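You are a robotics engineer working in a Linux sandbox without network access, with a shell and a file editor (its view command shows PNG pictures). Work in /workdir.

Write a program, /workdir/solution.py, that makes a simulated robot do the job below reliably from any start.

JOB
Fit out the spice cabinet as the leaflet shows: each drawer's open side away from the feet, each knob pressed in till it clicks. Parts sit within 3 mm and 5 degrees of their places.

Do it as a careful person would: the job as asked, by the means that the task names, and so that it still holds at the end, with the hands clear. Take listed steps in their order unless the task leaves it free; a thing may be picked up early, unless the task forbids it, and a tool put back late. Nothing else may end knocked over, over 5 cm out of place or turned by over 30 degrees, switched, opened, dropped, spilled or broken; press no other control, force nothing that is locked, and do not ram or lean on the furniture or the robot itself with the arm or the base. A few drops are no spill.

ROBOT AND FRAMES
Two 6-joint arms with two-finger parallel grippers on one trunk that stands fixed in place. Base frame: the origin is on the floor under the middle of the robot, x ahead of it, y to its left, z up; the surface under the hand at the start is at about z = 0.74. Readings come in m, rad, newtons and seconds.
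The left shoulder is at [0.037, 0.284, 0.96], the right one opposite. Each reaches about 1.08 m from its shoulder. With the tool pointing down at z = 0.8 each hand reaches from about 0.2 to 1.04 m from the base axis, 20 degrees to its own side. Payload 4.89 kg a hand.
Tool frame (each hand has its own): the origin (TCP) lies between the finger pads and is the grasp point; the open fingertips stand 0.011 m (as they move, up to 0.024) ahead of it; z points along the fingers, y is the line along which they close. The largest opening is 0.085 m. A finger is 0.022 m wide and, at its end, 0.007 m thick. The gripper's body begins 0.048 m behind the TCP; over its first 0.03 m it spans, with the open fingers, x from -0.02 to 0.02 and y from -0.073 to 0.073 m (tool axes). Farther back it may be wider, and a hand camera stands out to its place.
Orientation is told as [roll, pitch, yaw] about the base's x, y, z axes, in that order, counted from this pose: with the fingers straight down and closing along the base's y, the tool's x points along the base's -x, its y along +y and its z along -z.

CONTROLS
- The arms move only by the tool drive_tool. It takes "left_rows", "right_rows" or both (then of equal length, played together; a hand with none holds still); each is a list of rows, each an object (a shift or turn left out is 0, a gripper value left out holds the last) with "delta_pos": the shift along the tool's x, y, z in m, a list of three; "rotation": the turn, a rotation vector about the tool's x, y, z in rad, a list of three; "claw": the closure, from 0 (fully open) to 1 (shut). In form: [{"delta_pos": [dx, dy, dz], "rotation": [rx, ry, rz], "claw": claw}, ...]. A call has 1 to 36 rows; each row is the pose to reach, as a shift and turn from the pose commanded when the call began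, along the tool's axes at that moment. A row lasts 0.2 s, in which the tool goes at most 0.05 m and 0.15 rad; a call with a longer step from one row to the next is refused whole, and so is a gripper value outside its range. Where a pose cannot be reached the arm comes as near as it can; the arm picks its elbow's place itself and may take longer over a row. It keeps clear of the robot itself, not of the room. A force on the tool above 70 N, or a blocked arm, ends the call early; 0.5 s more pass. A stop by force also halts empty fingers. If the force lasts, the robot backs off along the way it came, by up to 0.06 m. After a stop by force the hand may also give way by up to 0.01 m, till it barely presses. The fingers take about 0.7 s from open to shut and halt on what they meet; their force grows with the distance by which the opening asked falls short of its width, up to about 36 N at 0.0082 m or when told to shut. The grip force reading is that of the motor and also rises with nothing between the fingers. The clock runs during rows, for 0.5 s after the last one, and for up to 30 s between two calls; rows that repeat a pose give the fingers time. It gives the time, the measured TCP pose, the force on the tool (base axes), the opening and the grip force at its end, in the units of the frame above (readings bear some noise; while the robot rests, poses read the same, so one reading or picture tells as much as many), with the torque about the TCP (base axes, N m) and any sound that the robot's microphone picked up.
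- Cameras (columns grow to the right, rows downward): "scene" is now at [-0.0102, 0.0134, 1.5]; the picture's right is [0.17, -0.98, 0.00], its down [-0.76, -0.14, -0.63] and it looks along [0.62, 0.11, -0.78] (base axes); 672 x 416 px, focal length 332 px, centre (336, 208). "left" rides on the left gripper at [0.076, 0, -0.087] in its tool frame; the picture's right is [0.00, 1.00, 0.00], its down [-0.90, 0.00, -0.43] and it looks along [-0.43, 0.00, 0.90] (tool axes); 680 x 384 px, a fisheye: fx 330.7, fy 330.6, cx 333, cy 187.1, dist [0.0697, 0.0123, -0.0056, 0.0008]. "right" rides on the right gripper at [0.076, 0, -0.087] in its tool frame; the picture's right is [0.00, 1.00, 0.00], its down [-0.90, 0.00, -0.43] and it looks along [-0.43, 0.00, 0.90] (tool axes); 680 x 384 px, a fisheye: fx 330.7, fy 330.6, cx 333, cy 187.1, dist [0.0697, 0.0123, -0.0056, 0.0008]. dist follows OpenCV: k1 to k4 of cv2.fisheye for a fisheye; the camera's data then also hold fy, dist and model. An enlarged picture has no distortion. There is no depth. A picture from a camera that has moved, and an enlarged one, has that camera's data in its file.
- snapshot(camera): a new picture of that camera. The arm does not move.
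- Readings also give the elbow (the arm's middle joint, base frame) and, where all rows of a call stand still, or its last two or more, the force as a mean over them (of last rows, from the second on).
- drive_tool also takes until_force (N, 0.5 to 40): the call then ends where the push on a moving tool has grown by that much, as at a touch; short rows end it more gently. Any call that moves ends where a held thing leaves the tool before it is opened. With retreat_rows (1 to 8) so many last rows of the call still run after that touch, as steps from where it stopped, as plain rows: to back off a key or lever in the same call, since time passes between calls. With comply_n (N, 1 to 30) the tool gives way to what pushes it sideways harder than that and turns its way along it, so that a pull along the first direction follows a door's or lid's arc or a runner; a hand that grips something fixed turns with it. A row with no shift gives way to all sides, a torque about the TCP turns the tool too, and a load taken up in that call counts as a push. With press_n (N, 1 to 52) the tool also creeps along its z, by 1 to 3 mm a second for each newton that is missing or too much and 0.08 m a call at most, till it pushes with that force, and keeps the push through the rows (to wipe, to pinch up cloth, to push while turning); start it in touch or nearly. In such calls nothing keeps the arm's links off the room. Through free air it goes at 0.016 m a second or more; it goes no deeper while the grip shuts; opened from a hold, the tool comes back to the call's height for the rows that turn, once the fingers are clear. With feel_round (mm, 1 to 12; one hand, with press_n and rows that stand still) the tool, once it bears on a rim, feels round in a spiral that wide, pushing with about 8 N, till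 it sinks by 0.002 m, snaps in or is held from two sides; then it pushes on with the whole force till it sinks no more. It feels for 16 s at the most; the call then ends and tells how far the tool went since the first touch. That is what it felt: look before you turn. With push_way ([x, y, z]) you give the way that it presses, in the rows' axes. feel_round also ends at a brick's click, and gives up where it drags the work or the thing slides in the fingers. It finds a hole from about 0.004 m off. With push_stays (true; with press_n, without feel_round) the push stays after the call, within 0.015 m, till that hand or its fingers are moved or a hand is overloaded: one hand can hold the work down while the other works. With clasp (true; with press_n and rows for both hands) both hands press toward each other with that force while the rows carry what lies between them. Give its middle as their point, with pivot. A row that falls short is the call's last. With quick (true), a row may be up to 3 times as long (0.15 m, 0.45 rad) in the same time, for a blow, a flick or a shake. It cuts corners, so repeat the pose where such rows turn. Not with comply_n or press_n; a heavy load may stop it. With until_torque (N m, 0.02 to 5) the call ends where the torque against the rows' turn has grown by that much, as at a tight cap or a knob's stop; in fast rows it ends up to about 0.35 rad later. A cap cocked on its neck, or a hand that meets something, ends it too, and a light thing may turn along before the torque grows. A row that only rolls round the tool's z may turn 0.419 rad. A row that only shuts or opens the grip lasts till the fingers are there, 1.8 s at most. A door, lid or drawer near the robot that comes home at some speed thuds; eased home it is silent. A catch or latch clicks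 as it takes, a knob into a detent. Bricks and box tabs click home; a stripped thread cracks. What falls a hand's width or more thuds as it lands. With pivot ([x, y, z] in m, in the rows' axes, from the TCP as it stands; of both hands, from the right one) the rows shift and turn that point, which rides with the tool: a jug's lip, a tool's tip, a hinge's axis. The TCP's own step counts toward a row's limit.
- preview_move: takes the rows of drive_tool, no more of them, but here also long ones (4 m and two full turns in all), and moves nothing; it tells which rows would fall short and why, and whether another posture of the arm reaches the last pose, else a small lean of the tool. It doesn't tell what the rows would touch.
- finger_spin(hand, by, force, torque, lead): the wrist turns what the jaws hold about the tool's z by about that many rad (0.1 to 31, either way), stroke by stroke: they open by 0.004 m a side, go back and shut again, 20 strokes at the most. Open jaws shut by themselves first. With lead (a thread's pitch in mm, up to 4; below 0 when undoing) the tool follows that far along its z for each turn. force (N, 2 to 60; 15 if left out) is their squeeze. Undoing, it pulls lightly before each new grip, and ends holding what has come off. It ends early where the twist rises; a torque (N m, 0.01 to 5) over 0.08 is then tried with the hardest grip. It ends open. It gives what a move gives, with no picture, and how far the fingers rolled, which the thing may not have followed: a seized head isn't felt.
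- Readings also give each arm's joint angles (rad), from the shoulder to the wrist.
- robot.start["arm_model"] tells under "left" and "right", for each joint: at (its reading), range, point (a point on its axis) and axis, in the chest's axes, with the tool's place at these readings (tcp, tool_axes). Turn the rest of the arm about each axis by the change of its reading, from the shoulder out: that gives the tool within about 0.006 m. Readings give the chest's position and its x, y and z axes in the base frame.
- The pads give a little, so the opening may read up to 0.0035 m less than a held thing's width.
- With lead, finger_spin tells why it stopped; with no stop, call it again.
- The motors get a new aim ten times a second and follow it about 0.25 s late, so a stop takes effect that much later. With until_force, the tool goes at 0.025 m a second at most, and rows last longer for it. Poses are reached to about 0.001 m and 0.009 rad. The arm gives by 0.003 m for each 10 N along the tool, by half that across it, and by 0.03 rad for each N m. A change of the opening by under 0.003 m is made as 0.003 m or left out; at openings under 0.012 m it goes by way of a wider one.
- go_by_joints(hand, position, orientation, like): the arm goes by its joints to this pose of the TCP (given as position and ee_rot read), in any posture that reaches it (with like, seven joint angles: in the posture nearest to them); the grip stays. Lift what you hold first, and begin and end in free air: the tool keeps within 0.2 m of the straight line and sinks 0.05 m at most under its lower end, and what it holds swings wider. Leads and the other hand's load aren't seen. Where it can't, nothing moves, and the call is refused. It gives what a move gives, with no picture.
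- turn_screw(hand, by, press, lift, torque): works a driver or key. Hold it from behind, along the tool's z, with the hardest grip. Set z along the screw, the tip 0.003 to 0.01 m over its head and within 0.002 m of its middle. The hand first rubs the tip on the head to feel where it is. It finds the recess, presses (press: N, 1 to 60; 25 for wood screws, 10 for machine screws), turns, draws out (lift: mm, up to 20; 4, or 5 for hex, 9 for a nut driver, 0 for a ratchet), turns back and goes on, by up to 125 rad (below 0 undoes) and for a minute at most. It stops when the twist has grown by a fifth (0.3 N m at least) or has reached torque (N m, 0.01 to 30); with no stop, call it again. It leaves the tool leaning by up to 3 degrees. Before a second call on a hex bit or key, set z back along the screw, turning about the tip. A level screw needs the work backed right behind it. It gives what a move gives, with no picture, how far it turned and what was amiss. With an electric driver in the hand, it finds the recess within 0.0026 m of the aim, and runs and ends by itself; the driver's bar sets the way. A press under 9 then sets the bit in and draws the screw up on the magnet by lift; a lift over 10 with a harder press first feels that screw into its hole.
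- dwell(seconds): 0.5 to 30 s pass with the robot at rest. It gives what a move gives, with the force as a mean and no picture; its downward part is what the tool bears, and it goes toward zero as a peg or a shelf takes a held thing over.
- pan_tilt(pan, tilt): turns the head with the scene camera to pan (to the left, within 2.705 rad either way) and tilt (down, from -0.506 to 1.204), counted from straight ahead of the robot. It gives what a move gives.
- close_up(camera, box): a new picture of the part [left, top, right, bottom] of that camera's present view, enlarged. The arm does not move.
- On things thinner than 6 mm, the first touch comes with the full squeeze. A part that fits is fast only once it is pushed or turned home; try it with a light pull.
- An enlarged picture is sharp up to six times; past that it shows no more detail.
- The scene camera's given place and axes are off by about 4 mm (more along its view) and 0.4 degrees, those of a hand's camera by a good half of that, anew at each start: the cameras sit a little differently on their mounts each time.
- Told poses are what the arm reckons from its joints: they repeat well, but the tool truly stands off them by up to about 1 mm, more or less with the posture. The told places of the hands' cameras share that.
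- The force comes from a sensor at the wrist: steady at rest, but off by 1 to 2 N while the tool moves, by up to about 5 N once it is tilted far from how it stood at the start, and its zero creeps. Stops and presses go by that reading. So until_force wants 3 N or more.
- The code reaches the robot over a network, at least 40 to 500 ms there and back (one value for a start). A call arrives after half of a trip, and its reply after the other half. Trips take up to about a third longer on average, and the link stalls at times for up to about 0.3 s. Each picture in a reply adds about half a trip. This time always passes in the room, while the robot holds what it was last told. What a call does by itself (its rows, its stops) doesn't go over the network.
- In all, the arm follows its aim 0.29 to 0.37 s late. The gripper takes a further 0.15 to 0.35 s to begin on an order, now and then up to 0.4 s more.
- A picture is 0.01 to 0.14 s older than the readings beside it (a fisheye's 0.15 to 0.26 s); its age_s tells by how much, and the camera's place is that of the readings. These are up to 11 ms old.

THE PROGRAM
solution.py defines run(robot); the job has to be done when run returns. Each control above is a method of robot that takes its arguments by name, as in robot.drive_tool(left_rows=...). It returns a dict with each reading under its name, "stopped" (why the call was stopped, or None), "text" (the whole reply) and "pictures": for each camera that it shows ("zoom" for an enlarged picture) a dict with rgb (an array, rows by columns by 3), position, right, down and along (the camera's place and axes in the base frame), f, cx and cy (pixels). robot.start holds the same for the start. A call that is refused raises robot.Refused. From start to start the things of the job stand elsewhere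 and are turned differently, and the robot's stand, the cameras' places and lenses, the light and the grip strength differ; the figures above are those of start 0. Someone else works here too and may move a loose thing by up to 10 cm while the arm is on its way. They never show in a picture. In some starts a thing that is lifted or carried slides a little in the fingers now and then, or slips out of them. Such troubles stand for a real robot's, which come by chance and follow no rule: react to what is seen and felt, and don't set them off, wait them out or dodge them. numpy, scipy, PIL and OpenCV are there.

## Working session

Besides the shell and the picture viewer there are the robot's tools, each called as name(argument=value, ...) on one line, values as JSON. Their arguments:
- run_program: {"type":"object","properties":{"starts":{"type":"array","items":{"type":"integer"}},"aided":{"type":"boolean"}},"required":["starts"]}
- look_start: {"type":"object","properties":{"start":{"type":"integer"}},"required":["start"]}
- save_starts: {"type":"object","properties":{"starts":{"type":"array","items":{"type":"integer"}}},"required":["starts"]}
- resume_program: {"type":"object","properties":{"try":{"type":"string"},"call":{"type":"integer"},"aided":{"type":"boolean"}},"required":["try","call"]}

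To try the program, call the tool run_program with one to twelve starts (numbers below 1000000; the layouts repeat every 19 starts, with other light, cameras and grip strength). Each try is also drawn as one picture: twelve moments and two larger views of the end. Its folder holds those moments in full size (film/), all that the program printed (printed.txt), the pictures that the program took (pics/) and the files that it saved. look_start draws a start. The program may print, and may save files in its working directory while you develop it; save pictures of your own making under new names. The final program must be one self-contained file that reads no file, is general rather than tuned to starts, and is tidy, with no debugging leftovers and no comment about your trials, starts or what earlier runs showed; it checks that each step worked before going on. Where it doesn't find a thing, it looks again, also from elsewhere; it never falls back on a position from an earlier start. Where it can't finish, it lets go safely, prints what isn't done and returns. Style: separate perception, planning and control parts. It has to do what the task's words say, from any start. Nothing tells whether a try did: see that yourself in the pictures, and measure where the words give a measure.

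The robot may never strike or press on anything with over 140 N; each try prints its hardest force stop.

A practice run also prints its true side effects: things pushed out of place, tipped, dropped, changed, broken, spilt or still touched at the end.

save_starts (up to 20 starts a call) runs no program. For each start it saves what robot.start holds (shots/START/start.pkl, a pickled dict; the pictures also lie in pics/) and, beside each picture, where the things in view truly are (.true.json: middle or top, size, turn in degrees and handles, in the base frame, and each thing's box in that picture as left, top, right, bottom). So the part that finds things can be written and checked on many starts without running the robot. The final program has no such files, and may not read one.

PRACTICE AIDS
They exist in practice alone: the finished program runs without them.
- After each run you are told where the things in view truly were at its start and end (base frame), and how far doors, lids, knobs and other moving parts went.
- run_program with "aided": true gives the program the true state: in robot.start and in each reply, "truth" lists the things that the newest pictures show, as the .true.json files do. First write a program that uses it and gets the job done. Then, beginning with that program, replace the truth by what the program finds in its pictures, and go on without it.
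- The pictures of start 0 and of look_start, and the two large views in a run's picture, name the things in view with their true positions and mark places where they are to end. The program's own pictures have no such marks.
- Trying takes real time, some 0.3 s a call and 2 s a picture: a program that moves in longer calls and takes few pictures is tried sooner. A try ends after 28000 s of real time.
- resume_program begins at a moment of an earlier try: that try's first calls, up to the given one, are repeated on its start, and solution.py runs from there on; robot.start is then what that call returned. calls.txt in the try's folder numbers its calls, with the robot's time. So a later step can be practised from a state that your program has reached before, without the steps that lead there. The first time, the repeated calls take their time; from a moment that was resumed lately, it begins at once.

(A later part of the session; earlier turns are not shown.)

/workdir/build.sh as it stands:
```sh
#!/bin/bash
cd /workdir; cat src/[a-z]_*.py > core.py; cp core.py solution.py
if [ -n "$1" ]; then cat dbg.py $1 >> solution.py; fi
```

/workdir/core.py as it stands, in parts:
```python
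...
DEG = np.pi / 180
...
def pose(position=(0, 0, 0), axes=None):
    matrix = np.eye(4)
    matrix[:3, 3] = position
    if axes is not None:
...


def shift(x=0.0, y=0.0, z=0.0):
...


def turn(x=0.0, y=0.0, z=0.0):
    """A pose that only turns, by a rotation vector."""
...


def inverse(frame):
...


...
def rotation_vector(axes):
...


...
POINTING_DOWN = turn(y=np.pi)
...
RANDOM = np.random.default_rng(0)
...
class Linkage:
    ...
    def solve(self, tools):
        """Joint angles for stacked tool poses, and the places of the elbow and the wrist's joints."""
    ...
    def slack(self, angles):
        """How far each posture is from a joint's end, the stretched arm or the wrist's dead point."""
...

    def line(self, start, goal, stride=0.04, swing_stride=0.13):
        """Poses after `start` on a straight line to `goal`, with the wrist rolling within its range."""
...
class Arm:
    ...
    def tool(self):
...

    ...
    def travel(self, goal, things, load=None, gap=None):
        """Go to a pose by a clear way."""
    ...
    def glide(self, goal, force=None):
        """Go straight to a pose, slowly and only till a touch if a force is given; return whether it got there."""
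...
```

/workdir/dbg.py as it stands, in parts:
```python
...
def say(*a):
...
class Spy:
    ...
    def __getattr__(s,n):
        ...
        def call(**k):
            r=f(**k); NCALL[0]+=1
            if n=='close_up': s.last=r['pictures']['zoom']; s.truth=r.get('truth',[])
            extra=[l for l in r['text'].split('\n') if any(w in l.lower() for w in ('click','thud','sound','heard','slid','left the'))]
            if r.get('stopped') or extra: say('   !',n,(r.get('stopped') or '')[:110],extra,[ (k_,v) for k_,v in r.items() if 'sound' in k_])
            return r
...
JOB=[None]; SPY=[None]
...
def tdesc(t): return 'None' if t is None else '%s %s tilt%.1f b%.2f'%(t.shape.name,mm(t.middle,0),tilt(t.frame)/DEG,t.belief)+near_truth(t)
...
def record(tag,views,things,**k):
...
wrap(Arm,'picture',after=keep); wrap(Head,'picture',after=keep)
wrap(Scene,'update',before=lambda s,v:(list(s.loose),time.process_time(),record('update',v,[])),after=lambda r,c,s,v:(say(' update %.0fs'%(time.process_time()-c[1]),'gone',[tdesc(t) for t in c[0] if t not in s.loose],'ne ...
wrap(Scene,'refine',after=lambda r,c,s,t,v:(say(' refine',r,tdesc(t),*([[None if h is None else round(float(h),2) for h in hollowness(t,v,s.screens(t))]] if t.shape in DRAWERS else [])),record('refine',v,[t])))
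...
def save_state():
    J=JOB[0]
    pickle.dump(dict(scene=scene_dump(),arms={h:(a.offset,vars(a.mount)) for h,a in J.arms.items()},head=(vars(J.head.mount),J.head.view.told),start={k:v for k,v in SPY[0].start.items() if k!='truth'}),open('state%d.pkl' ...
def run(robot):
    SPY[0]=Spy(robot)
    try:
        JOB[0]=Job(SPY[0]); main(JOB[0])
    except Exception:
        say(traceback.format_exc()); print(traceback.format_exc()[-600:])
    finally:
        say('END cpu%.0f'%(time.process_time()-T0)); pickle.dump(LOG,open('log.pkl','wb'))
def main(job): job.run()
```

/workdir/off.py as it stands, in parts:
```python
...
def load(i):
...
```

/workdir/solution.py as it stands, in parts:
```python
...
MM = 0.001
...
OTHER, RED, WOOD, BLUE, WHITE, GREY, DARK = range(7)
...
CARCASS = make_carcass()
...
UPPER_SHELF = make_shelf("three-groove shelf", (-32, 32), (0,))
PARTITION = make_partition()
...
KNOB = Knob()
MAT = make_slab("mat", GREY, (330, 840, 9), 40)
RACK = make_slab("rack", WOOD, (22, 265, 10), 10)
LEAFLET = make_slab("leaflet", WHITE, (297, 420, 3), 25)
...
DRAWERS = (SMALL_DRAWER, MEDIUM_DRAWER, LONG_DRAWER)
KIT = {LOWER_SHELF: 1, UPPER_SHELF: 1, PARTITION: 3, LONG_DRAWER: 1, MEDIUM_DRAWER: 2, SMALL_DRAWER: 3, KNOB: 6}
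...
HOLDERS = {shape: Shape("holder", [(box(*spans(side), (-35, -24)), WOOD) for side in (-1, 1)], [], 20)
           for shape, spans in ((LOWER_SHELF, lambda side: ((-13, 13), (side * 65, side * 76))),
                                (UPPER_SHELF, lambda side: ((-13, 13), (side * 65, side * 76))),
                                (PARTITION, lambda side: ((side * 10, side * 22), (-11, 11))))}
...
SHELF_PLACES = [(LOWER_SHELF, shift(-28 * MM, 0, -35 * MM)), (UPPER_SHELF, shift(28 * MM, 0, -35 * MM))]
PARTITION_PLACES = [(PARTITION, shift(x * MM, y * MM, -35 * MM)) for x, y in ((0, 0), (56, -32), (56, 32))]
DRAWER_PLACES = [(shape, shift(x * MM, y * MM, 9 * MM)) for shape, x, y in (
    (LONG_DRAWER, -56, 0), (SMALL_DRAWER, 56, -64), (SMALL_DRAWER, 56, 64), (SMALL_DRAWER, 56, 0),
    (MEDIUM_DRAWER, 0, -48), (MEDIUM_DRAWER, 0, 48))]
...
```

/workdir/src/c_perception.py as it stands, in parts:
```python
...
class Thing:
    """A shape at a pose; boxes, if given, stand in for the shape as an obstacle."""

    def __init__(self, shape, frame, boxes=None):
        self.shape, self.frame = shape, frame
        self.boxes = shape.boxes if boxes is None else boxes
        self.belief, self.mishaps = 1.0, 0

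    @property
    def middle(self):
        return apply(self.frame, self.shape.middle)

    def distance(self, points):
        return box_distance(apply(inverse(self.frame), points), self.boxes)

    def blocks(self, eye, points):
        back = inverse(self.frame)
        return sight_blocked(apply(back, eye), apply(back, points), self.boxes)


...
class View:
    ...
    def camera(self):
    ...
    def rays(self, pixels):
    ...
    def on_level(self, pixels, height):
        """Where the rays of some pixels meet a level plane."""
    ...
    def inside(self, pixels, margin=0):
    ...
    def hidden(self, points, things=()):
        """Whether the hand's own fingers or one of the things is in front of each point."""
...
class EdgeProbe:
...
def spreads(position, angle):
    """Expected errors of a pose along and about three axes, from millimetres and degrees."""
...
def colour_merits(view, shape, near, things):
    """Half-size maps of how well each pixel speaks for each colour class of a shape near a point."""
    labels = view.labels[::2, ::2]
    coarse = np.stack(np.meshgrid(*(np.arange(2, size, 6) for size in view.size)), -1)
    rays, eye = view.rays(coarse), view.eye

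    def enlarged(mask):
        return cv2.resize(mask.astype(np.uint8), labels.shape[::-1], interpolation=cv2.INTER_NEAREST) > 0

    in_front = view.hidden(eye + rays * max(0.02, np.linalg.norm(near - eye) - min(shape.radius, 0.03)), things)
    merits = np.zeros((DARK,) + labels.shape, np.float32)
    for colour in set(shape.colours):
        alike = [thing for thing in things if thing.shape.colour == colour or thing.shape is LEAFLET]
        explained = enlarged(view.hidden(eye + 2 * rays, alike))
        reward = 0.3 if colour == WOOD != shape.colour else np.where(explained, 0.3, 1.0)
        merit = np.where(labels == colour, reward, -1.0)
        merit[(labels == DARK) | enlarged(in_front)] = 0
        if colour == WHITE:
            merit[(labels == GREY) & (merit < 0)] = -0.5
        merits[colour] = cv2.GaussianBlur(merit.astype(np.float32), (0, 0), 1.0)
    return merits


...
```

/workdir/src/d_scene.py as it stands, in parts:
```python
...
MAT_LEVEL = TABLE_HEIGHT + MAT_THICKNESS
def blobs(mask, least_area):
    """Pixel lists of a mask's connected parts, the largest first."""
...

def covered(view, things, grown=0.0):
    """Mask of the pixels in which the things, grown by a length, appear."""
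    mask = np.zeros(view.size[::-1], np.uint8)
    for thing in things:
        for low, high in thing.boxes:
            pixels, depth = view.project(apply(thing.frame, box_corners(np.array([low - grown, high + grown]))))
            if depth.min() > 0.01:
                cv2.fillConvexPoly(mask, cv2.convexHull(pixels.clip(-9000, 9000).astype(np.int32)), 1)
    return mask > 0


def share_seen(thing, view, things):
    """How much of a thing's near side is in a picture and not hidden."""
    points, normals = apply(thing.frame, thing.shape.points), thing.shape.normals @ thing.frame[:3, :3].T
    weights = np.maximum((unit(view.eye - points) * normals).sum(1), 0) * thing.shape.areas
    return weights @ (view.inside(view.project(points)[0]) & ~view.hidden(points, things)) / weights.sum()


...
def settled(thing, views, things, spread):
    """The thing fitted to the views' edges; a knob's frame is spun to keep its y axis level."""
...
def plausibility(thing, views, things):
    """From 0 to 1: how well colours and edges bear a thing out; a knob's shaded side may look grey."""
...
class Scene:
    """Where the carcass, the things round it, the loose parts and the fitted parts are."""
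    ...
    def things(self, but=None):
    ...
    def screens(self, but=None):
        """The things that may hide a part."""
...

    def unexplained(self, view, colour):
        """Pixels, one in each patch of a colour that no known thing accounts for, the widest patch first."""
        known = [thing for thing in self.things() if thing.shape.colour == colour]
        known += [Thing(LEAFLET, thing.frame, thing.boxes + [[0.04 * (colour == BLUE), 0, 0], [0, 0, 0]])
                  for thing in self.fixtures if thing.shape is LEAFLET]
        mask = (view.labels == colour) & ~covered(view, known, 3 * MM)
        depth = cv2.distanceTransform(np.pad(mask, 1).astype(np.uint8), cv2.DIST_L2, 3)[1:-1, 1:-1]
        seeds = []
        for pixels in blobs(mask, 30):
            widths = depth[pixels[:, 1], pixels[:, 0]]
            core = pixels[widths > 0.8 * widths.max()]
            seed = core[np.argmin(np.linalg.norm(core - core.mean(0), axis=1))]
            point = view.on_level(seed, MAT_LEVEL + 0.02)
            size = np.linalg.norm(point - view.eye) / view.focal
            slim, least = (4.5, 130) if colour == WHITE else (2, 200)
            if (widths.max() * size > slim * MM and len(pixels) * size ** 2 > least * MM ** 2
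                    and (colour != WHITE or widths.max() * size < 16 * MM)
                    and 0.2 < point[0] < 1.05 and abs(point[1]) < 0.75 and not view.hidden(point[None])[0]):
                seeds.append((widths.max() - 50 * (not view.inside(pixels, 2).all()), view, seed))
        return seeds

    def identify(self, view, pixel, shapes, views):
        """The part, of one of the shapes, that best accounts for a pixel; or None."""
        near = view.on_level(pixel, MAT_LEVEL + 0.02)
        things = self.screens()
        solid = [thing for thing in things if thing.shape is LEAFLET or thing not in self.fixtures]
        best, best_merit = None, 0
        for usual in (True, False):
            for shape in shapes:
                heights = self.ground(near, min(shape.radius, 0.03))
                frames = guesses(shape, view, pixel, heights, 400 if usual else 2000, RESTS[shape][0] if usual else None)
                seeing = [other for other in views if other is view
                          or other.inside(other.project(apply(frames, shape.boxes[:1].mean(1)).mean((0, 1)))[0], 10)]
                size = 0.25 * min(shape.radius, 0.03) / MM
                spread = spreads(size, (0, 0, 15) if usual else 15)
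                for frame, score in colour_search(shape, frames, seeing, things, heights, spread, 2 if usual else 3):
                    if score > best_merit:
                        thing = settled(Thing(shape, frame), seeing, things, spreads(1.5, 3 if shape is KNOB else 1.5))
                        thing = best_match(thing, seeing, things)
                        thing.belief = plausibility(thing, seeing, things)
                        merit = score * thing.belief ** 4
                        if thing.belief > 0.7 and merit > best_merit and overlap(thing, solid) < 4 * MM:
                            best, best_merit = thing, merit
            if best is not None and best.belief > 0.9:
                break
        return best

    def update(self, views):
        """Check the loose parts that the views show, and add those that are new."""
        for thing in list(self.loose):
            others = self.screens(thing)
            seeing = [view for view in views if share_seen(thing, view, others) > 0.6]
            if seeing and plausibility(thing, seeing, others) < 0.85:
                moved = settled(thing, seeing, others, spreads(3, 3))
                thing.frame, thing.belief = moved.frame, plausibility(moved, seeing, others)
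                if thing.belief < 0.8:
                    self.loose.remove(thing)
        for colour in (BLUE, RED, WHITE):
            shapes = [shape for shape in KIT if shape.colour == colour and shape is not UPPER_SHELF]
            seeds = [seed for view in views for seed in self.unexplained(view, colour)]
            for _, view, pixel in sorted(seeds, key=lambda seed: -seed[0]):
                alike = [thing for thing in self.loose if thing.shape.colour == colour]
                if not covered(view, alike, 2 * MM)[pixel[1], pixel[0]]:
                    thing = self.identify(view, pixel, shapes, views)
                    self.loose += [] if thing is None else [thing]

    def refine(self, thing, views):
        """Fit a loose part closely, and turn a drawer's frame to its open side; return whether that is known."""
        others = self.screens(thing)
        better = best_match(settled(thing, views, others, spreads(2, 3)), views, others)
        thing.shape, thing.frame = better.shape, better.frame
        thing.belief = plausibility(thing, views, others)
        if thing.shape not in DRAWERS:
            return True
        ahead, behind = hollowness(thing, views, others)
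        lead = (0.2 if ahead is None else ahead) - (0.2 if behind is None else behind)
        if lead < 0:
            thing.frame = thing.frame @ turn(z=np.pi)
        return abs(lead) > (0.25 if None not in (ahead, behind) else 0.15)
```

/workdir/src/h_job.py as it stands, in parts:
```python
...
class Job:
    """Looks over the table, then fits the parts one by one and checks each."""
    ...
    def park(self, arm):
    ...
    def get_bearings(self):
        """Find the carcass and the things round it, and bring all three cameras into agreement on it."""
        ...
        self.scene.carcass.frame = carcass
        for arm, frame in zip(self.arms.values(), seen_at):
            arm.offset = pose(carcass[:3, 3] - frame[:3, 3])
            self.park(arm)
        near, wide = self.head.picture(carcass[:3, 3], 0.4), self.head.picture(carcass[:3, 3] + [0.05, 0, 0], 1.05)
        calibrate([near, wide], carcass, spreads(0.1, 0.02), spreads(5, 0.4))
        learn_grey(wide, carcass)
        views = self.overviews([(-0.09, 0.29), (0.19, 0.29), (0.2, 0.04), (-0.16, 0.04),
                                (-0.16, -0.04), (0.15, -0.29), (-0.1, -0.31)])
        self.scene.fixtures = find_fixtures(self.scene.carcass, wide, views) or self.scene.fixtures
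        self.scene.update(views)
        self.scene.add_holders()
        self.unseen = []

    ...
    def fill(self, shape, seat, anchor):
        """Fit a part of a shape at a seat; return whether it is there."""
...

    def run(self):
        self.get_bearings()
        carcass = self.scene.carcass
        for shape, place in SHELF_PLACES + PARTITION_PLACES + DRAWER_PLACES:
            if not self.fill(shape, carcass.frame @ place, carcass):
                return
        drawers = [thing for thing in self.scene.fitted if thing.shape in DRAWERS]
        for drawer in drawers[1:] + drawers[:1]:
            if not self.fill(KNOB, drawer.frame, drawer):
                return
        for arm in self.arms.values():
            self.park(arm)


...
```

```bash
cd /workdir && python - <<'EOF'
s=open('src/d_scene.py').read()
a=s.index('def covered'); b=s.index('def share_seen')
s=s[:a]+s[b:]
a=s.index('    def unexplained'); b=s.index('    def identify')
s=s[:a]+'''    def unexplained(self, view, colour):
        """Patches of a colour that no known thing accounts for: a pixel, its width, and whether it is all in view."""
        known = [thing.grown(3 * MM) for thing in self.things() if thing.shape.colour == colour]
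        known += [Thing(LEAFLET, thing.frame, thing.boxes + [[0.04 * (colour == BLUE), 0, 0], [0, 0, 0]])
                  for thing in self.fixtures if thing.shape is LEAFLET]
        mask = (view.labels == colour) & ~cv2.resize(view.behind(known, 2.0), tuple(view.size)).astype(bool)
        depth = cv2.distanceTransform(np.pad(mask, 1).astype(np.uint8), cv2.DIST_L2, 3)[1:-1, 1:-1]
        seeds = []
        for pixels in blobs(mask, 30):
            widths = depth[pixels[:, 1], pixels[:, 0]]
            core = pixels[widths > 0.8 * widths.max()]
            seed = core[np.argmin(np.linalg.norm(core - core.mean(0), axis=1))]
            point = view.on_level(seed, MAT_LEVEL + 0.02)
            size = np.linalg.norm(point - view.eye) / view.focal
            slim, least = (4.5, 130) if colour == WHITE else (3, 300)
            if (widths.max() * size > slim * MM and len(pixels) * size ** 2 > least * MM ** 2
                    and (colour != WHITE or widths.max() * size < 16 * MM)
                    and 0.2 < point[0] < 1.05 and abs(point[1]) < 0.75):
                seeds.append((seed, widths.max(), view.inside(pixels, 12).all()))
        return seeds

'''+s[b:]
a=s.index('    def update'); b=s.index('    def refine')
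s=s[:a]+'''    def lacks(self, colour):
        """Whether a part of a colour has not been found for sure."""
        found = sum(thing.shape.colour == colour and thing.belief > 0.8 for thing in self.loose + self.fitted)
        return found < sum(count for shape, count in KIT.items() if shape.colour == colour)

    def update(self, views, near=None):
        """Check the loose parts that the views show, and add those that are lacking or lie near a point."""
        for thing in list(self.loose):
            others = self.screens(thing)
            central = near is not None and np.linalg.norm(thing.middle - near) < 0.01
            seeing = [view for view in views if share_seen(thing, view, others) > (0.3 if central else 0.9)]
            doubtful = 0.88 if central or thing.belief < 0.85 else 0.5
            if seeing and plausibility(thing, seeing, others) < doubtful:
                moved = settled(thing, seeing, others, spreads(3, 3))
                thing.frame, thing.belief = moved.frame, plausibility(moved, seeing, others)
                if thing.belief < max(doubtful, 0.7):
                    self.loose.remove(thing)
        for colour in (BLUE, RED, WHITE):
            shapes = [shape for shape in KIT if shape.colour == colour and shape is not UPPER_SHELF]
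            seeds = [(whole, width, view, pixel) for view in views for pixel, width, whole in self.unexplained(view, colour)]
            for whole, _, view, pixel in sorted(seeds, key=lambda seed: seed[:2], reverse=True):
                close = near is not None and np.linalg.norm(view.on_level(pixel, near[2]) - near) < 0.09
                alike = [thing.grown(2 * MM) for thing in self.loose if thing.shape.colour == colour]
                if (close or self.lacks(colour) and (whole or near is None)) and not view.hidden(
                        view.eye + 2 * view.rays([pixel]), alike)[0]:
                    thing = self.identify(view, pixel, shapes, views)
                    self.loose += [] if thing is None else [thing]

'''+s[b:]
open('src/d_scene.py','w').write(s)

s=open('src/c_perception.py').read()
s=s.replace('''    def blocks(self, eye, points):''','''    def grown(self, length):
        return Thing(self.shape, self.frame, self.boxes + [[-length], [length]])

    def blocks(self, eye, points):''')
s=s.replace('''    @property
    def labels(self):''','''    def behind(self, things, distance):
        """Small mask of where the fingers or one of the things come within a distance of the camera."""
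        coarse = np.stack(np.meshgrid(*(np.arange(2, size, 5) for size in self.size)), -1)
        return self.hidden(self.eye + distance * self.rays(coarse), things).astype(np.uint8)

    @property
    def labels(self):''')
a=s.index("    coarse = np.stack(np.meshgrid(*(np.arange(2, size, 6)"); b=s.index("        reward = 0.3 if")
s=s[:a]+'''    in_front = view.behind(things, max(0.02, np.linalg.norm(near - view.eye) - min(shape.radius, 0.03)))
    merits = np.zeros((DARK,) + labels.shape, np.float32)
    for colour in set(shape.colours):
        alike = [thing for thing in things if thing.shape.colour == colour or thing.shape is LEAFLET]
        explained = cv2.resize(view.behind(alike, 2.0), labels.shape[::-1]) > 0
'''+s[b:]
s=s.replace("merit[(labels == DARK) | enlarged(in_front)] = 0","merit[(labels == DARK) | (cv2.resize(in_front, labels.shape[::-1]) > 0)] = 0")
open('src/c_perception.py','w').write(s)

s=open('src/h_job.py').read()
s=s.replace("            self.scene.update(views)\n            found","            self.scene.update(views, part.middle)\n            found")
a=s.index("    def run(self):"); b=s.index("def run(robot)")
s=s[:a]+'''    def fitted_at(self, shape, seat):
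        return next((thing for thing in self.scene.fitted if thing.shape is shape
                     and np.linalg.norm(thing.frame[:3, 3] - seat[:3, 3]) < 0.01), None)

    def assemble(self):
        carcass = self.scene.carcass
        for shape, place in SHELF_PLACES + PARTITION_PLACES + DRAWER_PLACES:
            if not self.fitted_at(shape, carcass.frame @ place) and not self.fill(shape, carcass.frame @ place, carcass):
                return
        drawers = [thing for thing in self.scene.fitted if thing.shape in DRAWERS]
        for drawer in drawers[1:] + drawers[:1]:
            if not self.fitted_at(KNOB, drawer.frame) and not self.fill(KNOB, drawer.frame, drawer):
                return
        for arm in self.arms.values():
            self.park(arm)

    def run(self):
        self.get_bearings()
        self.assemble()


'''+s[b:]
s=s.replace("(-0.16, -0.04), (0.15, -0.29), (-0.1, -0.31)]","(-0.17, -0.1), (0.15, -0.29), (-0.12, -0.36)]")
open('src/h_job.py','w').write(s)

s=open('dbg.py').read()
s=s.replace("before=lambda s,v:(list(s.loose),time.process_time(),record('update',v,[])),after=lambda r,c,s,v:(say(' update %.0fs'%(time.process_time()-c[1]),'gone',[tdesc(t) for t in c[0] if t not in s.loose],'new',[tdesc(t) for t in s.loose if t not in c[0]]),",
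 "before=lambda s,v,near=None:(list(s.loose),time.process_time(),record('update',v,[],near=near)),after=lambda r,c,s,v,near=None:(say(' update %.0fs'%(time.process_time()-c[1]),*['\\n      gone '+tdesc(t) for t in c[0] if t not in s.loose],*['\\n      new '+tdesc(t) for t in s.loose if t not in c[0]]),")
s=s.replace("if r.get('stopped') or extra: say(","if (r.get('stopped') and 'as much as was asked' not in r['stopped']) or extra: say(")
s=s.replace("(r.get('stopped') or '')[:110]","(r.get('stopped') or '')[:200].split('the force on the tool changed')[0]")
s=s.replace("start={k:v for k,v in SPY[0].start.items() if k!='truth'})","start=dict({k:v for k,v in SPY[0].start.items() if k!='truth'},pictures={c:dict(p,rgb=p['rgb'].shape) for c,p in SPY[0].start['pictures'].items()}))")
s=s.replace('''    SPY[0]=Spy(robot)
    try:
        JOB[0]=Job(SPY[0]); main(JOB[0])''','''    SPY[0]=Spy(robot)
    try:
        if 'STATE' in G: return resume(robot)
        JOB[0]=Job(SPY[0]); main(JOB[0])''')
s+='''def resume(robot):
    import base64
    d=pickle.loads(base64.b64decode(STATE)); NCALL[0]=d['n']
    st=dict(d['start']); st.update({k:v for k,v in robot.start.items() if k!='pictures'})
    st['pictures']={c:dict(p,rgb=np.zeros(getattr(p['rgb'],'shape',p['rgb']),np.uint8)) for c,p in d['start']['pictures'].items()}
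    SPY[0].start=st; J=JOB[0]=Job(SPY[0]); J.unseen=[]
    names={s.name:s for s in list(KIT)+[CARCASS,MAT,RACK,LEAFLET]}; names['holder']=HOLDERS[PARTITION]
    S=J.scene=Scene(d['scene']['carcass'])
    for k in ('fixtures','loose','fitted'): setattr(S,k,[Thing(names[n],f,b) for n,f,b in d['scene'][k]])
    for h,a in J.arms.items(): a.offset=d['arms'][h][0]; vars(a.mount).update(d['arms'][h][1])
    vars(J.head.mount).update(d['head'][0]); J.head.view.told=d['head'][1]
    resumed(J)
def resumed(job): job.assemble()
'''
open('dbg.py','w').write(s)
EOF
cat > res.sh <<'EOF'
#!/bin/bash
# res.sh run n [extra.py]
cd /workdir; ./build.sh ${3:-x0.py}
python - <<PY >> solution.py
import pickle,base64
d=pickle.load(open('runs/$1/state$2.pkl','rb')); d['n']=$2
for p in d['start']['pictures'].values(): p['rgb']=getattr(p['rgb'],'shape',p['rgb'])
print('STATE=%r'%base64.b64encode(pickle.dumps(d)))
PY
EOF
chmod +x res.sh; ./res.sh 012_start1 299; python -c "import solution"; rm -f trace.txt
```

```text
(no output)
```

resume_program(try="012_start1", call=299, aided=true)

```text
start 1: the program ran to its end; ended at 1049 s after 239 calls; force stops 0; side effects: none; picture: runs/013_start1/film.png
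truly, at the start (base frame, m): three-groove shelf middle [0.635, -0.175, 0.784], turned -90.0 degrees; one-groove shelf middle [0.575, -0.175, 0.784], turned -90.0 degrees; partition middle [0.495, -0.105, 0.784], turned -90.0 degrees; partition middle [0.495, -0.175, 0.784], turned -90.0 degrees; partition middle [0.495, -0.245, 0.784], turned -90.0 degrees; small spice drawer middle [0.625, 0.468, 0.787], turned -90.0 degrees; small spice drawer middle [0.625, 0.375, 0.787], turned -90.0 degrees; small spice drawer middle [0.698, 0.052, 0.785], turned -150.0 degrees; medium spice drawer middle [0.495, 0.384, 0.787], turned -35.0 degrees; medium spice drawer middle [0.531, 0.276, 0.787], turned -8.0 degrees; long spice drawer middle [0.391, 0.368, 0.787], turned -93.0 degrees; peg knob middle [0.384, 0.156, 0.76], turned -46.0 degrees; peg knob middle [0.372, -0.157, 0.76], turned -60.0 degrees; peg knob middle [0.367, 0.005, 0.76], turned -3.0 degrees; peg knob middle [0.367, -0.202, 0.76], turned -46.0 degrees; peg knob middle [0.41, -0.238, 0.767], turned -90.0 degrees
truly, at the end (base frame, m): three-groove shelf middle [0.558, 0.1, 0.79], turned -90.0 degrees; one-groove shelf middle [0.502, 0.1, 0.79], turned -90.0 degrees; partition middle [0.586, 0.132, 0.79], turned -90.0 degrees; partition middle [0.586, 0.068, 0.79], turned -90.0 degrees; partition middle [0.53, 0.1, 0.79], turned -90.0 degrees; small spice drawer middle [0.586, 0.164, 0.795], turned -90.0 degrees; small spice drawer middle [0.586, 0.037, 0.795], turned -90.0 degrees; small spice drawer middle [0.586, 0.1, 0.795], turned -90.0 degrees; medium spice drawer middle [0.53, 0.148, 0.796], turned -90.0 degrees; medium spice drawer middle [0.53, 0.051, 0.796], turned -90.0 degrees; long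 spice drawer middle [0.475, 0.099, 0.795], turned -90.0 degrees; peg knob middle [0.586, 0.1, 0.841], turned -129.0 degrees; peg knob middle [0.372, -0.157, 0.76], turned -60.0 degrees; peg knob middle [0.367, 0.005, 0.76], turned -3.0 degrees; peg knob middle [0.368, -0.202, 0.76], turned -46.0 degrees; peg knob middle [0.586, 0.037, 0.841], turned 174.0 degrees
lf.insert(arm, self.take(arm, part, transfer), transfer, anchor)
                     ~~~~~~~~~^^^^^^^^^^^^^^^^^^^^^
  File "solution.py", line 1943, in g
    try: r=f(*a,**k)
           ~^^^^^^^^
  File "solution.py", line 1765, in take
    self.use(arm).travel(part.frame @ transfer.grip @ shift(z=-RUN_UP), self.obstacles(), gap=transfer.opening)
    ~~~~~~~~~~~~~~~~~~~~^^^^^^^^^^^^^^^^^^^^^^^^^^^^^^^^^^^^^^^^^^^^^^^^^^^^^^^^^^^^^^^^^^^^^^^^^^^^^^^^^^^^^^^
  File "solution.py", line 1518, in travel
    raise Mishap(f"the {self.hand} arm fell short")
<run_path>.Mishap: the left arm fell short
```

```bash
cd /workdir && sed -n '1,/Traceback/p' runs/013_start1/trace.txt | grep -v "align\|filled\|glide f1" | cut -c1-420; tail -2 runs/013_start1/trace.txt
```

```text
[299] FILL small drawer [586.5,99.3,834.5] cpu0
[306]  update 13s 
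      gone small drawer [700.0,50.0,786.0] tilt12.9 b0.84 ~small spice  e[1.3,-2.4,1.4] tilt14 dyaw-1.2 
      new small drawer [700.0,51.0,786.0] tilt13.8 b0.95 ~small spice  e[0.6,-0.8,0.9] tilt14 dyaw-1.2
[306]  refine True small drawer [700.0,51.0,786.0] tilt13.8 b0.95 ~small spice  e[0.6,-0.8,0.9] tilt14 dyaw-1.2 [0.5, -0.04]
[306]  take right c1.1 w51 pick14(cam+0.2) place0 rel17.0
[312]    taken gap50.8 refit [0.2,0.1,-0.1][-0.4,-0.0,-0.1] off [-0.0,0.0,-0.1][-0.0,0.2,0.0]
[315]    in_hand [1.1,-0.0,-1.2][0.1,0.4,-0.1] small drawer [584.0,99.0,878.0] tilt0.5 b0.86 ~small spice  e[-1.7,-0.3,0.7] tilt0 dyaw0.4 ['0.98', '0.76']
[328]    feel True 11 ..-1>-0.0,0.0,0.5 ..-1>-0.6,0.1,2.2 ..-1>-2.5,-0.5,4.9 +1..>-3.3,1.0,5.1 +1..>-6.5,0.3,3.9 -1.-1>-5.0,-0.9,6.8 -1.-1>-3.0,-0.3,5.7 -1..>-1.5,-0.1,0.6 ..-1>-0.8,-0.3,0.8
[334]    pressed -0.6
[336]    inspect small drawer [587.0,100.0,796.0] tilt0.0 b1.00 ~small spice  e[0.1,0.2,1.5] tilt0 dyaw0.1 [0.6,0.8,0.5][-0.0,0.0,0.2]
[336] FILL medium drawer [530.4,51.4,834.5] cpu15
[342]  update 6s
[342]  refine True medium drawer [531.0,275.0,788.0] tilt0.7 b0.89 ~medium spice e[0.1,-1.1,0.7] tilt0 dyaw-0.4 [0.71, -0.08]
[342]  take left c1.2 w51 pick1(cam-0.0) place0 rel23.0
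[347]    taken gap50.8 refit [0.3,0.4,0.2][0.0,0.0,0.0] off [-0.4,0.0,-0.4][0.0,0.0,0.0]
[350]    in_hand [1.2,1.5,0.3][-0.3,-0.0,-0.1] medium drawer [533.0,52.0,875.0] tilt0.3 b0.98 ~medium spice e[-0.5,-0.5,0.2] tilt1 dyaw0.1 ['0.98', '0.99']
[360]    feel True 8 ..-1>0.1,-0.1,-0.1 ..-1>0.0,-0.2,-0.1 ..-1>0.2,-0.1,0.0 ..-1>-0.0,-0.1,-0.1 ..-1>0.1,-0.1,0.0 ..-1>-0.0,-0.0,0.1
[366]    pressed -0.7
[368]    inspect medium drawer [530.0,52.0,797.0] tilt0.0 b1.00 ~medium spice e[0.4,0.5,1.8] tilt0 dyaw-0.3 [0.1,0.1,0.8][-0.0,-0.0,-0.2]
[368] FILL medium drawer [530.5,147.4,834.5] cpu22
[372]  update 1s
[372]  refine True medium drawer [495.0,383.0,788.0] tilt0.3 b0.95 ~medium spice e[0.4,-0.9,0.8] tilt0 dyaw-0.1 [0.5, -0.1]
[372]  take left c1.2 w51 pick0(cam-0.0) place0 rel23.0
[377]    taken gap50.8 refit [-0.1,0.5,0.2][-0.1,-0.0,-0.0] off [-0.3,0.0,-0.1][0.0,-0.3,0.0]
[380]    in_hand [1.2,1.1,0.5][0.4,0.2,-0.2] medium drawer [531.0,149.0,877.0] tilt0.4 b0.95 ~medium spice e[0.2,-0.5,0.9] tilt0 dyaw-0.2 ['0.99', '0.92']
[389]    feel True 8 ..-1>-0.0,0.0,-0.1 ..-1>-0.1,-0.2,-0.1 ..-1>-0.1,-0.2,0.0 ..-1>-0.0,-0.1,0.0 ..-1>-0.1,-0.1,-0.1 ..-1>-0.1,-0.1,-0.2
[395]    pressed -0.7
[397]    inspect medium drawer [530.0,147.0,797.0] tilt0.0 b1.00 ~medium spice e[0.1,0.5,2.0] tilt0 dyaw-0.3 [-0.5,0.1,1.0][-0.0,-0.0,-0.2]
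[397] FILL knob [586.2,36.3,834.7] cpu25
[402]  update 1s
[402]  refine True knob [411.0,-238.0,767.0] tilt1.1 b0.95 ~peg knob e[0.6,0.3,0.4] tilt0 dyaw22.2
[402]  take right c0.0 w21 pick1(cam-0.0) place0 rel0.0
[408]    taken gap20.8 refit [-0.0,-0.2,-0.1][0.6,0.5,-0.0] off [0.2,0.0,0.4][0.0,0.2,0.0]
[412]    in_hand [0.6,-0.4,-1.8][0.1,0.5,-0.0] knob [586.0,35.0,863.0] tilt0.5 b0.85 ~peg knob e[-0.4,0.4,0.2] tilt3 dyaw20.9 ['0.79', '0.97']
[427]    feel True 13 ..-1>-0.0,0.0,0.4 ..-1>-0.2,-0.1,2.5 ..-1>-0.5,-0.3,4.8 +1..>-1.8,0.7,4.8 +1..>-2.0,-0.5,4.6 -1..>0.7,1.6,4.1 -1..>1.4,0.4,4.2 -1..>2.1,0.6,4.3 -1..>1.6,0.5,2.4 .+1.>0.6,-0.8,-0.1 ..-1>0.5,-0.7,0.2
[432]    ! drive_tool  ['heard: snap'] []
[432]    glide f35 left [0.5,0.3,11.5] F [-2.5 -2.6 24.6]
[433]    pressed -0.5
[435]    inspect knob [587.0,37.0,842.0] tilt0.0 b1.00 ~peg knob e[0.6,-0.0,0.9] tilt0 dyaw95.7 [0.4,0.7,0.2][-0.0,0.0,-0.0]
[435] FILL knob [586.1,163.1,834.6] cpu28
[439]  update 1s
[439]  refine True knob [462.0,-360.0,749.0] tilt74.6 b0.94
[439]  take right c2.3 w21 pick15(cam-0.3) place60 rel1.5
[444]    taken gap20.8 refit [-0.0,0.2,-0.2][-0.1,-0.2,-0.3] off [-0.4,0.0,0.1][-0.0,-0.3,0.0]
[449]    in_hand [-0.7,1.0,0.3][1.0,-2.7,1.9] knob [586.0,161.0,860.0] tilt3.6 b0.81 ['0.81', '0.00']
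[452]    in_hand [0.0,-0.0,-0.2][-0.0,0.5,-0.0] knob [587.0,164.0,862.0] tilt0.7 b0.88 ['0.88', '0.00']
[461]    feel True 8 ..-1>-0.3,0.2,0.2 ..-1>-0.0,0.2,0.2 ..-1>-0.2,0.3,0.6 ..-1>-0.0,1.0,3.9 ..-1>0.4,0.6,4.7 +1..>-0.1,0.0,-0.1
[466]    ! drive_tool  ['heard: snap'] []
[466]    glide f35 left [0.4,0.3,11.6] F [-4.5 -3.9 24. ]
[467]    pressed -0.4
[469]    inspect knob [586.0,163.0,842.0] tilt0.0 b1.00 [0.4,-0.1,0.3][0.0,0.0,0.0]
[469] FILL knob [587.1,100.2,835.0] cpu31
[476]  update 1s
[476]  refine True knob [385.0,156.0,760.0] tilt93.7 b0.98 ~peg knob e[0.1,0.1,-0.2] tilt93 dyaw20.5
[476]  take left c2.8 w21 pick49(cam+0.8) place45 rel3.0
[481]    taken gap20.8 refit [0.2,0.5,-0.1][-1.0,0.5,-0.0] off [0.6,0.0,-0.2][0.0,0.2,0.0]
[485]    in_hand [-1.9,-0.2,-0.9][-2.8,0.9,3.0] knob [589.0,101.0,864.0] tilt4.3 b0.82 ~peg knob e[2.3,1.3,0.6] tilt4 dyaw85.3 ['0.86', '0.00']
[488]    in_hand [0.5,-0.5,0.2][0.0,-0.0,-0.0] knob [588.0,100.0,862.0] tilt0.1 b0.91 ~peg knob e[2.7,1.2,0.1] tilt1 dyaw85.6 ['0.91', '0.00']
[522]    feel True 32 ..-1>0.2,-0.2,0.0 ..-1>0.1,-0.1,-0.2 ..-1>0.4,0.2,2.1 ..-1>0.1,0.7,4.9 +1..>-1.9,0.6,5.3 +1..>-2.3,0.2,5.0 -1..>0.6,-1.3,4.8 -1..>2.0,-0.5,5.1 -1..>2.2,0.7,5.2 -1..>2.7,-0.3,5.3 .+1.>1.9,-1.6,5.4 +1..>-1.2,0.3,5.5 +1..>-1.6,0.4,5.3 +1..>-2.2,-0.0,5.3 +1..>-2.4,-0.0,5.2 .-1.>-1.7,-0.2,5.1 .-1.>-0.8,2.1,4.9 -1..>1.4,1.1,4.7 -1..>2.3,0.9,4.6 -1..>2.4,0.5,4.8 -1..>2.3,0.0,4.9 .-1.>1.5,1.8,5.0 +1..>-
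[527]    ! drive_tool  ['heard: snap'] []
[527]    glide f35 left [1.1,-0.3,10.7] F [-2.4  3.2 23.6]
[528]    pressed -1.3
[530]    inspect knob [587.0,100.0,842.0] tilt0.0 b1.00 ~peg knob e[0.6,-0.4,0.7] tilt0 dyaw39.1 [-0.5,-0.5,-0.2][0.0,-0.0,0.0]
[530] FILL knob [530.4,51.5,835.3] cpu33
[535]  update 1s
[535]  refine True knob [373.0,-157.0,760.0] tilt93.7 b0.97 ~peg knob e[1.1,-0.2,0.0] tilt93 dyaw20.7
[535]  take left c4.2 w21 pick34(cam+0.6) place60 rel3.0
[538] MISHAP in take the left arm fell short
[538] Traceback (most recent call last):

[538] END cpu35
```

```bash
cd /workdir && grep -n "align" runs/013_start1/trace.txt | tail -16 | cut -c1-110; export OMP_NUM_THREADS=1; python lg.py 013_start1 in_hand:412 in_hand:452 in_hand:488
```

```text
8:[315]    align right [-1.9,-0.2,0.1][0.0,0.0,0.2] sup0.67 n 20
9:[315]    align scene [0.1,-0.0,-0.0][-0.0,0.0,-0.0] sup0.88 n 96
22:[350]    align left [-0.5,-0.1,0.0][0.0,-0.0,0.0] sup0.97 n 36
23:[350]    align scene [-0.3,-0.1,0.0][0.0,-0.0,-0.0] sup0.93 n 149
36:[380]    align left [-0.3,-0.5,0.0][0.0,-0.0,-0.0] sup0.96 n 83
37:[380]    align scene [-0.3,0.0,0.0][0.0,0.0,-0.1] sup0.98 n 91
50:[412]    align right [-0.6,0.3,-0.0][-0.0,-0.0,-0.1] sup0.93 n 88
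51:[412]    align scene [-0.5,0.5,-0.1][-0.0,0.0,-0.1] sup0.93 n 75
65:[449]    align right [-0.0,0.0,0.0][0.0,0.0,-0.0] sup0.00 n 0
66:[449]    align scene [-0.0,0.0,0.0][0.0,0.0,-0.0] sup0.00 n 0
68:[452]    align right [0.1,-0.0,0.0][0.0,0.0,0.0] sup0.13 n 4
69:[452]    align scene [-0.0,0.0,0.0][0.0,0.0,-0.0] sup0.00 n 0
83:[485]    align left [1.5,0.3,0.2][-0.0,0.0,0.0] sup0.98 n 87
84:[485]    align scene [-0.0,0.0,0.0][0.0,0.0,-0.0] sup0.00 n 20
86:[488]    align left [1.8,0.6,0.3][-0.0,0.0,0.0] sup0.98 n 89
87:[488]    align scene [-0.0,0.0,0.0][0.0,0.0,-0.0] sup0.00 n 8
```

View /workdir/tmp/v.png

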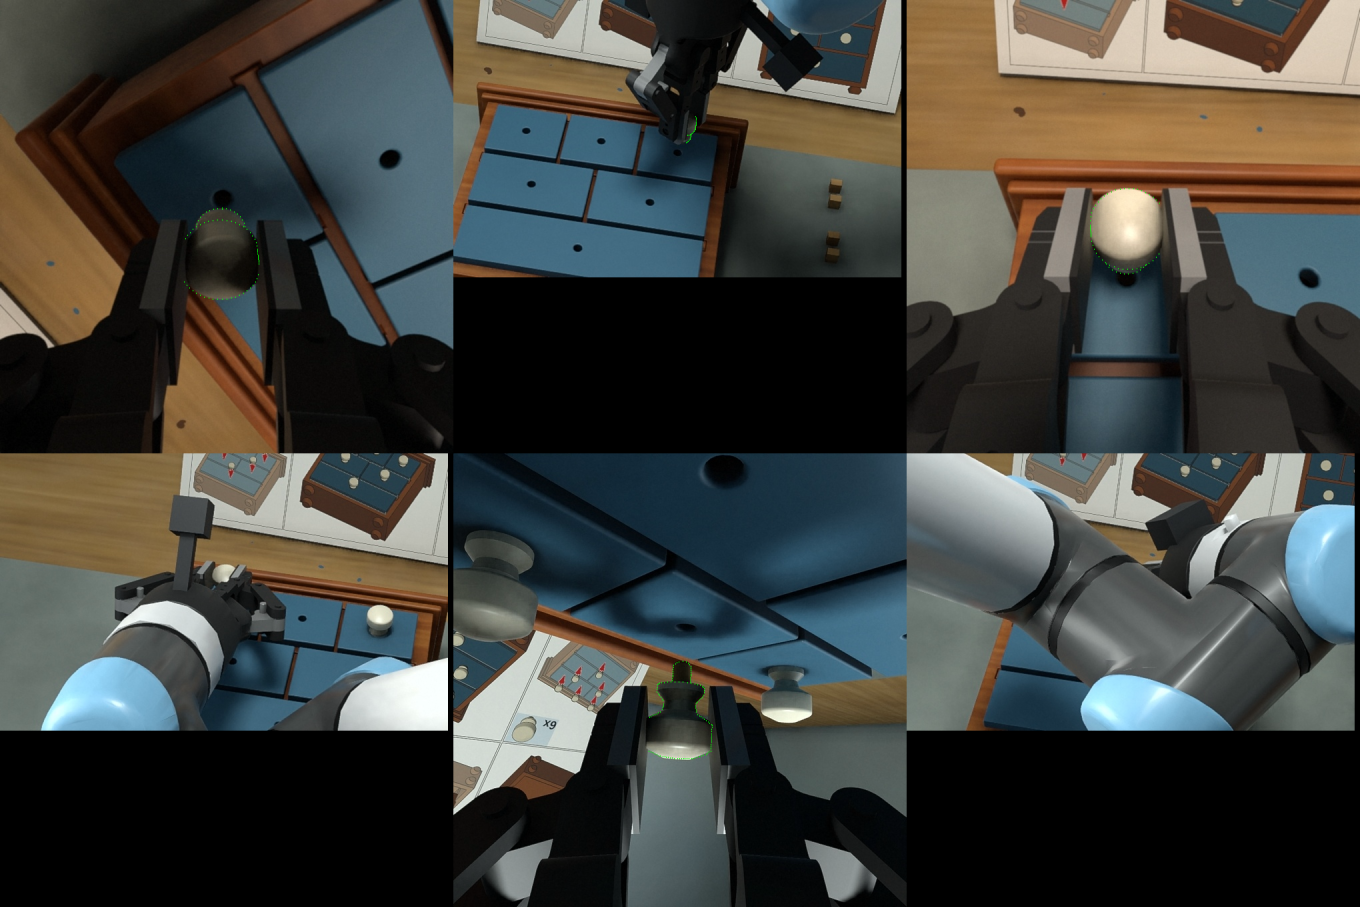

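```bash
cd /workdir && cat > x5.py <<'EOF'
def main(job):
    robot=job.head.robot
    for arm in job.arms.values():
        arm.glide(shift(z=max(0, 1.1 - arm.tool[2, 3])) @ arm.tool); job.park(arm)
    data=[]
    for h,arm in job.arms.items():
        m=arm.linkage.mirror[1,1]
        arm.travel(shift(0.55,0.1*m,1.0)@POINTING_DOWN,[])
        k=0
        while k<260:
            p=RANDOM.uniform((0.2,-0.45,0.76),(0.6,0.6,1.15))*[1,m,1]; b=RANDOM.uniform(-np.pi,np.pi); lean=RANDOM.uniform(0,62*DEG)
            T=pose(p)@turn(lean*np.cos(b),lean*np.sin(b))@turn(z=RANDOM.uniform(-np.pi,np.pi))@POINTING_DOWN
            L=arm.linkage.line(arm.tool,T,0.03,0.14)
            if len(L)>36 or arm.linkage.slack(arm.linkage.solve(L)[0]).min()<0.04: continue
            k+=1
            rows=[{"delta_pos": r[:3, 3].tolist(), "rotation": rotation_vector(r).tolist()} for r in inverse(arm.tool)@L]
            r=robot.robot.preview_move(**{h+'_rows':rows})
            data.append((h,L,{k_:v for k_,v in r.items() if k_ not in('pictures','truth')}))
        job.park(arm)
    pickle.dump(data,open('prev.pkl','wb'))
EOF
./build.sh x5.py
```

```text
(no output)
```

run_program(starts=[1], aided=true)

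```text
start 1: the program ran to its end; ended at 165 s after 528 calls; force stops 0; side effects: none; picture: runs/014_start1/film.png
truly, at the start (base frame, m): three-groove shelf middle [0.635, -0.175, 0.784], turned -90.0 degrees; one-groove shelf middle [0.575, -0.175, 0.784], turned -90.0 degrees; partition middle [0.495, -0.105, 0.784], turned -90.0 degrees; partition middle [0.495, -0.175, 0.784], turned -90.0 degrees; partition middle [0.495, -0.245, 0.784], turned -90.0 degrees; small spice drawer middle [0.625, 0.468, 0.787], turned -90.0 degrees; small spice drawer middle [0.625, 0.375, 0.787], turned -90.0 degrees; small spice drawer middle [0.698, 0.052, 0.785], turned -150.0 degrees; medium spice drawer middle [0.495, 0.384, 0.787], turned -35.0 degrees; medium spice drawer middle [0.531, 0.276, 0.787], turned -8.0 degrees; long spice drawer middle [0.391, 0.368, 0.787], turned -93.0 degrees; peg knob middle [0.384, 0.156, 0.76], turned -46.0 degrees; peg knob middle [0.372, -0.157, 0.76], turned -60.0 degrees; peg knob middle [0.367, 0.005, 0.76], turned -3.0 degrees; peg knob middle [0.367, -0.202, 0.76], turned -46.0 degrees; peg knob middle [0.41, -0.238, 0.767], turned -90.0 degrees
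truly, at the end (base frame, m): three-groove shelf middle [0.635, -0.175, 0.784], turned -90.0 degrees; one-groove shelf middle [0.575, -0.175, 0.784], turned -90.0 degrees; partition middle [0.495, -0.105, 0.784], turned -90.0 degrees; partition middle [0.495, -0.175, 0.784], turned -90.0 degrees; partition middle [0.495, -0.245, 0.784], turned -90.0 degrees; small spice drawer middle [0.625, 0.468, 0.787], turned -90.0 degrees; small spice drawer middle [0.625, 0.375, 0.787], turned -90.0 degrees; small spice drawer middle [0.698, 0.052, 0.785], turned -150.0 degrees; medium spice drawer middle [0.495, 0.384, 0.787], turned -35.0 degrees; medium spice drawer middle [0.531, 0.276, 0.787], turned -8.0 degrees; long spice drawer middle [0.391, 0.368, 0.787], turned -93.0 degrees; peg knob middle [0.384, 0.156, 0.76], turned -46.0 degrees; peg knob middle [0.372, -0.157, 0.76], turned -60.0 degrees; peg knob middle [0.367, 0.005, 0.76], turned -3.0 degrees; peg knob middle [0.367, -0.202, 0.76], turned -46.0 degrees; peg knob middle [0.41, -0.238, 0.767], turned -90.0 degrees
```

```bash
cd /workdir && python - <<'EOF'
import pickle,re,collections
D=pickle.load(open('runs/014_start1/prev.pkl','rb'))
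print(len(D),D[0][2].keys())
c=collections.Counter(re.sub(r'[-\d.]+','#',d[2]['text'])[:400] for d in D)
for t,n in c.most_common(8): print(n,t,'\n')
print([d[2]['text'] for d in D if 'short' in d[2]['text']][0][:700])
st=pickle.load(open('runs/012_start1/state299.pkl','rb'))['start']; print(st['arm_model']['left']['range'])
EOF
```

```text
520 dict_keys(['stopped', 'text', 'left hand would fall short'])
448 every row is in reach 

6 right hand would fall short: row #, # (row #: joint # at its end (# is at the shoulder); short by # m and # rad; another posture of the arm reaches the last pose) 

5 left hand would fall short: row # (row #: joint # at its end (# is at the shoulder); short by # m and # rad; another posture of the arm reaches the last pose) 

5 left hand would fall short: row #, # (row #: the arm would meet the other arm; short by # m and # rad; no clear posture reaches the last pose from here; it does with the tool turned by [#, #, #] rad about the base axes) 

4 left hand would fall short: row #, # (row #: joint # at its end (# is at the shoulder); short by # m and # rad; another posture of the arm reaches the last pose) 

4 right hand would fall short: row # (row #: the arm would meet the robot's body; short by # m and # rad; no clear posture reaches the last pose from here; it does with the tool turned by [#, #, #] rad about the base axes) 

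3 left hand would fall short: row # (row #: the arm would meet the robot's body; short by # m and # rad; no clear posture reaches the last pose from here; it does with the tool turned by [#, #, #] rad about the base axes) 

3 left hand would fall short: row #, #, #, #, #, # (row #: the arm would meet the other arm; short by # m and # rad; no clear posture reaches the last pose from here) 

left hand would fall short: row 26, 27, 28, 29, 30 (row 26: joint 6 at its end (1 is at the shoulder); short by 0.003 m and 0.593 rad; another posture of the arm reaches the last pose)
[[-2.96706, 2.96706], [-1.65806, 1.95477], [0.0, 0.0], [0.03491, 2.86234], [-1.15192, 4.76475], [-2.96706, 2.96706], [-3.05433, 3.05433]]
```

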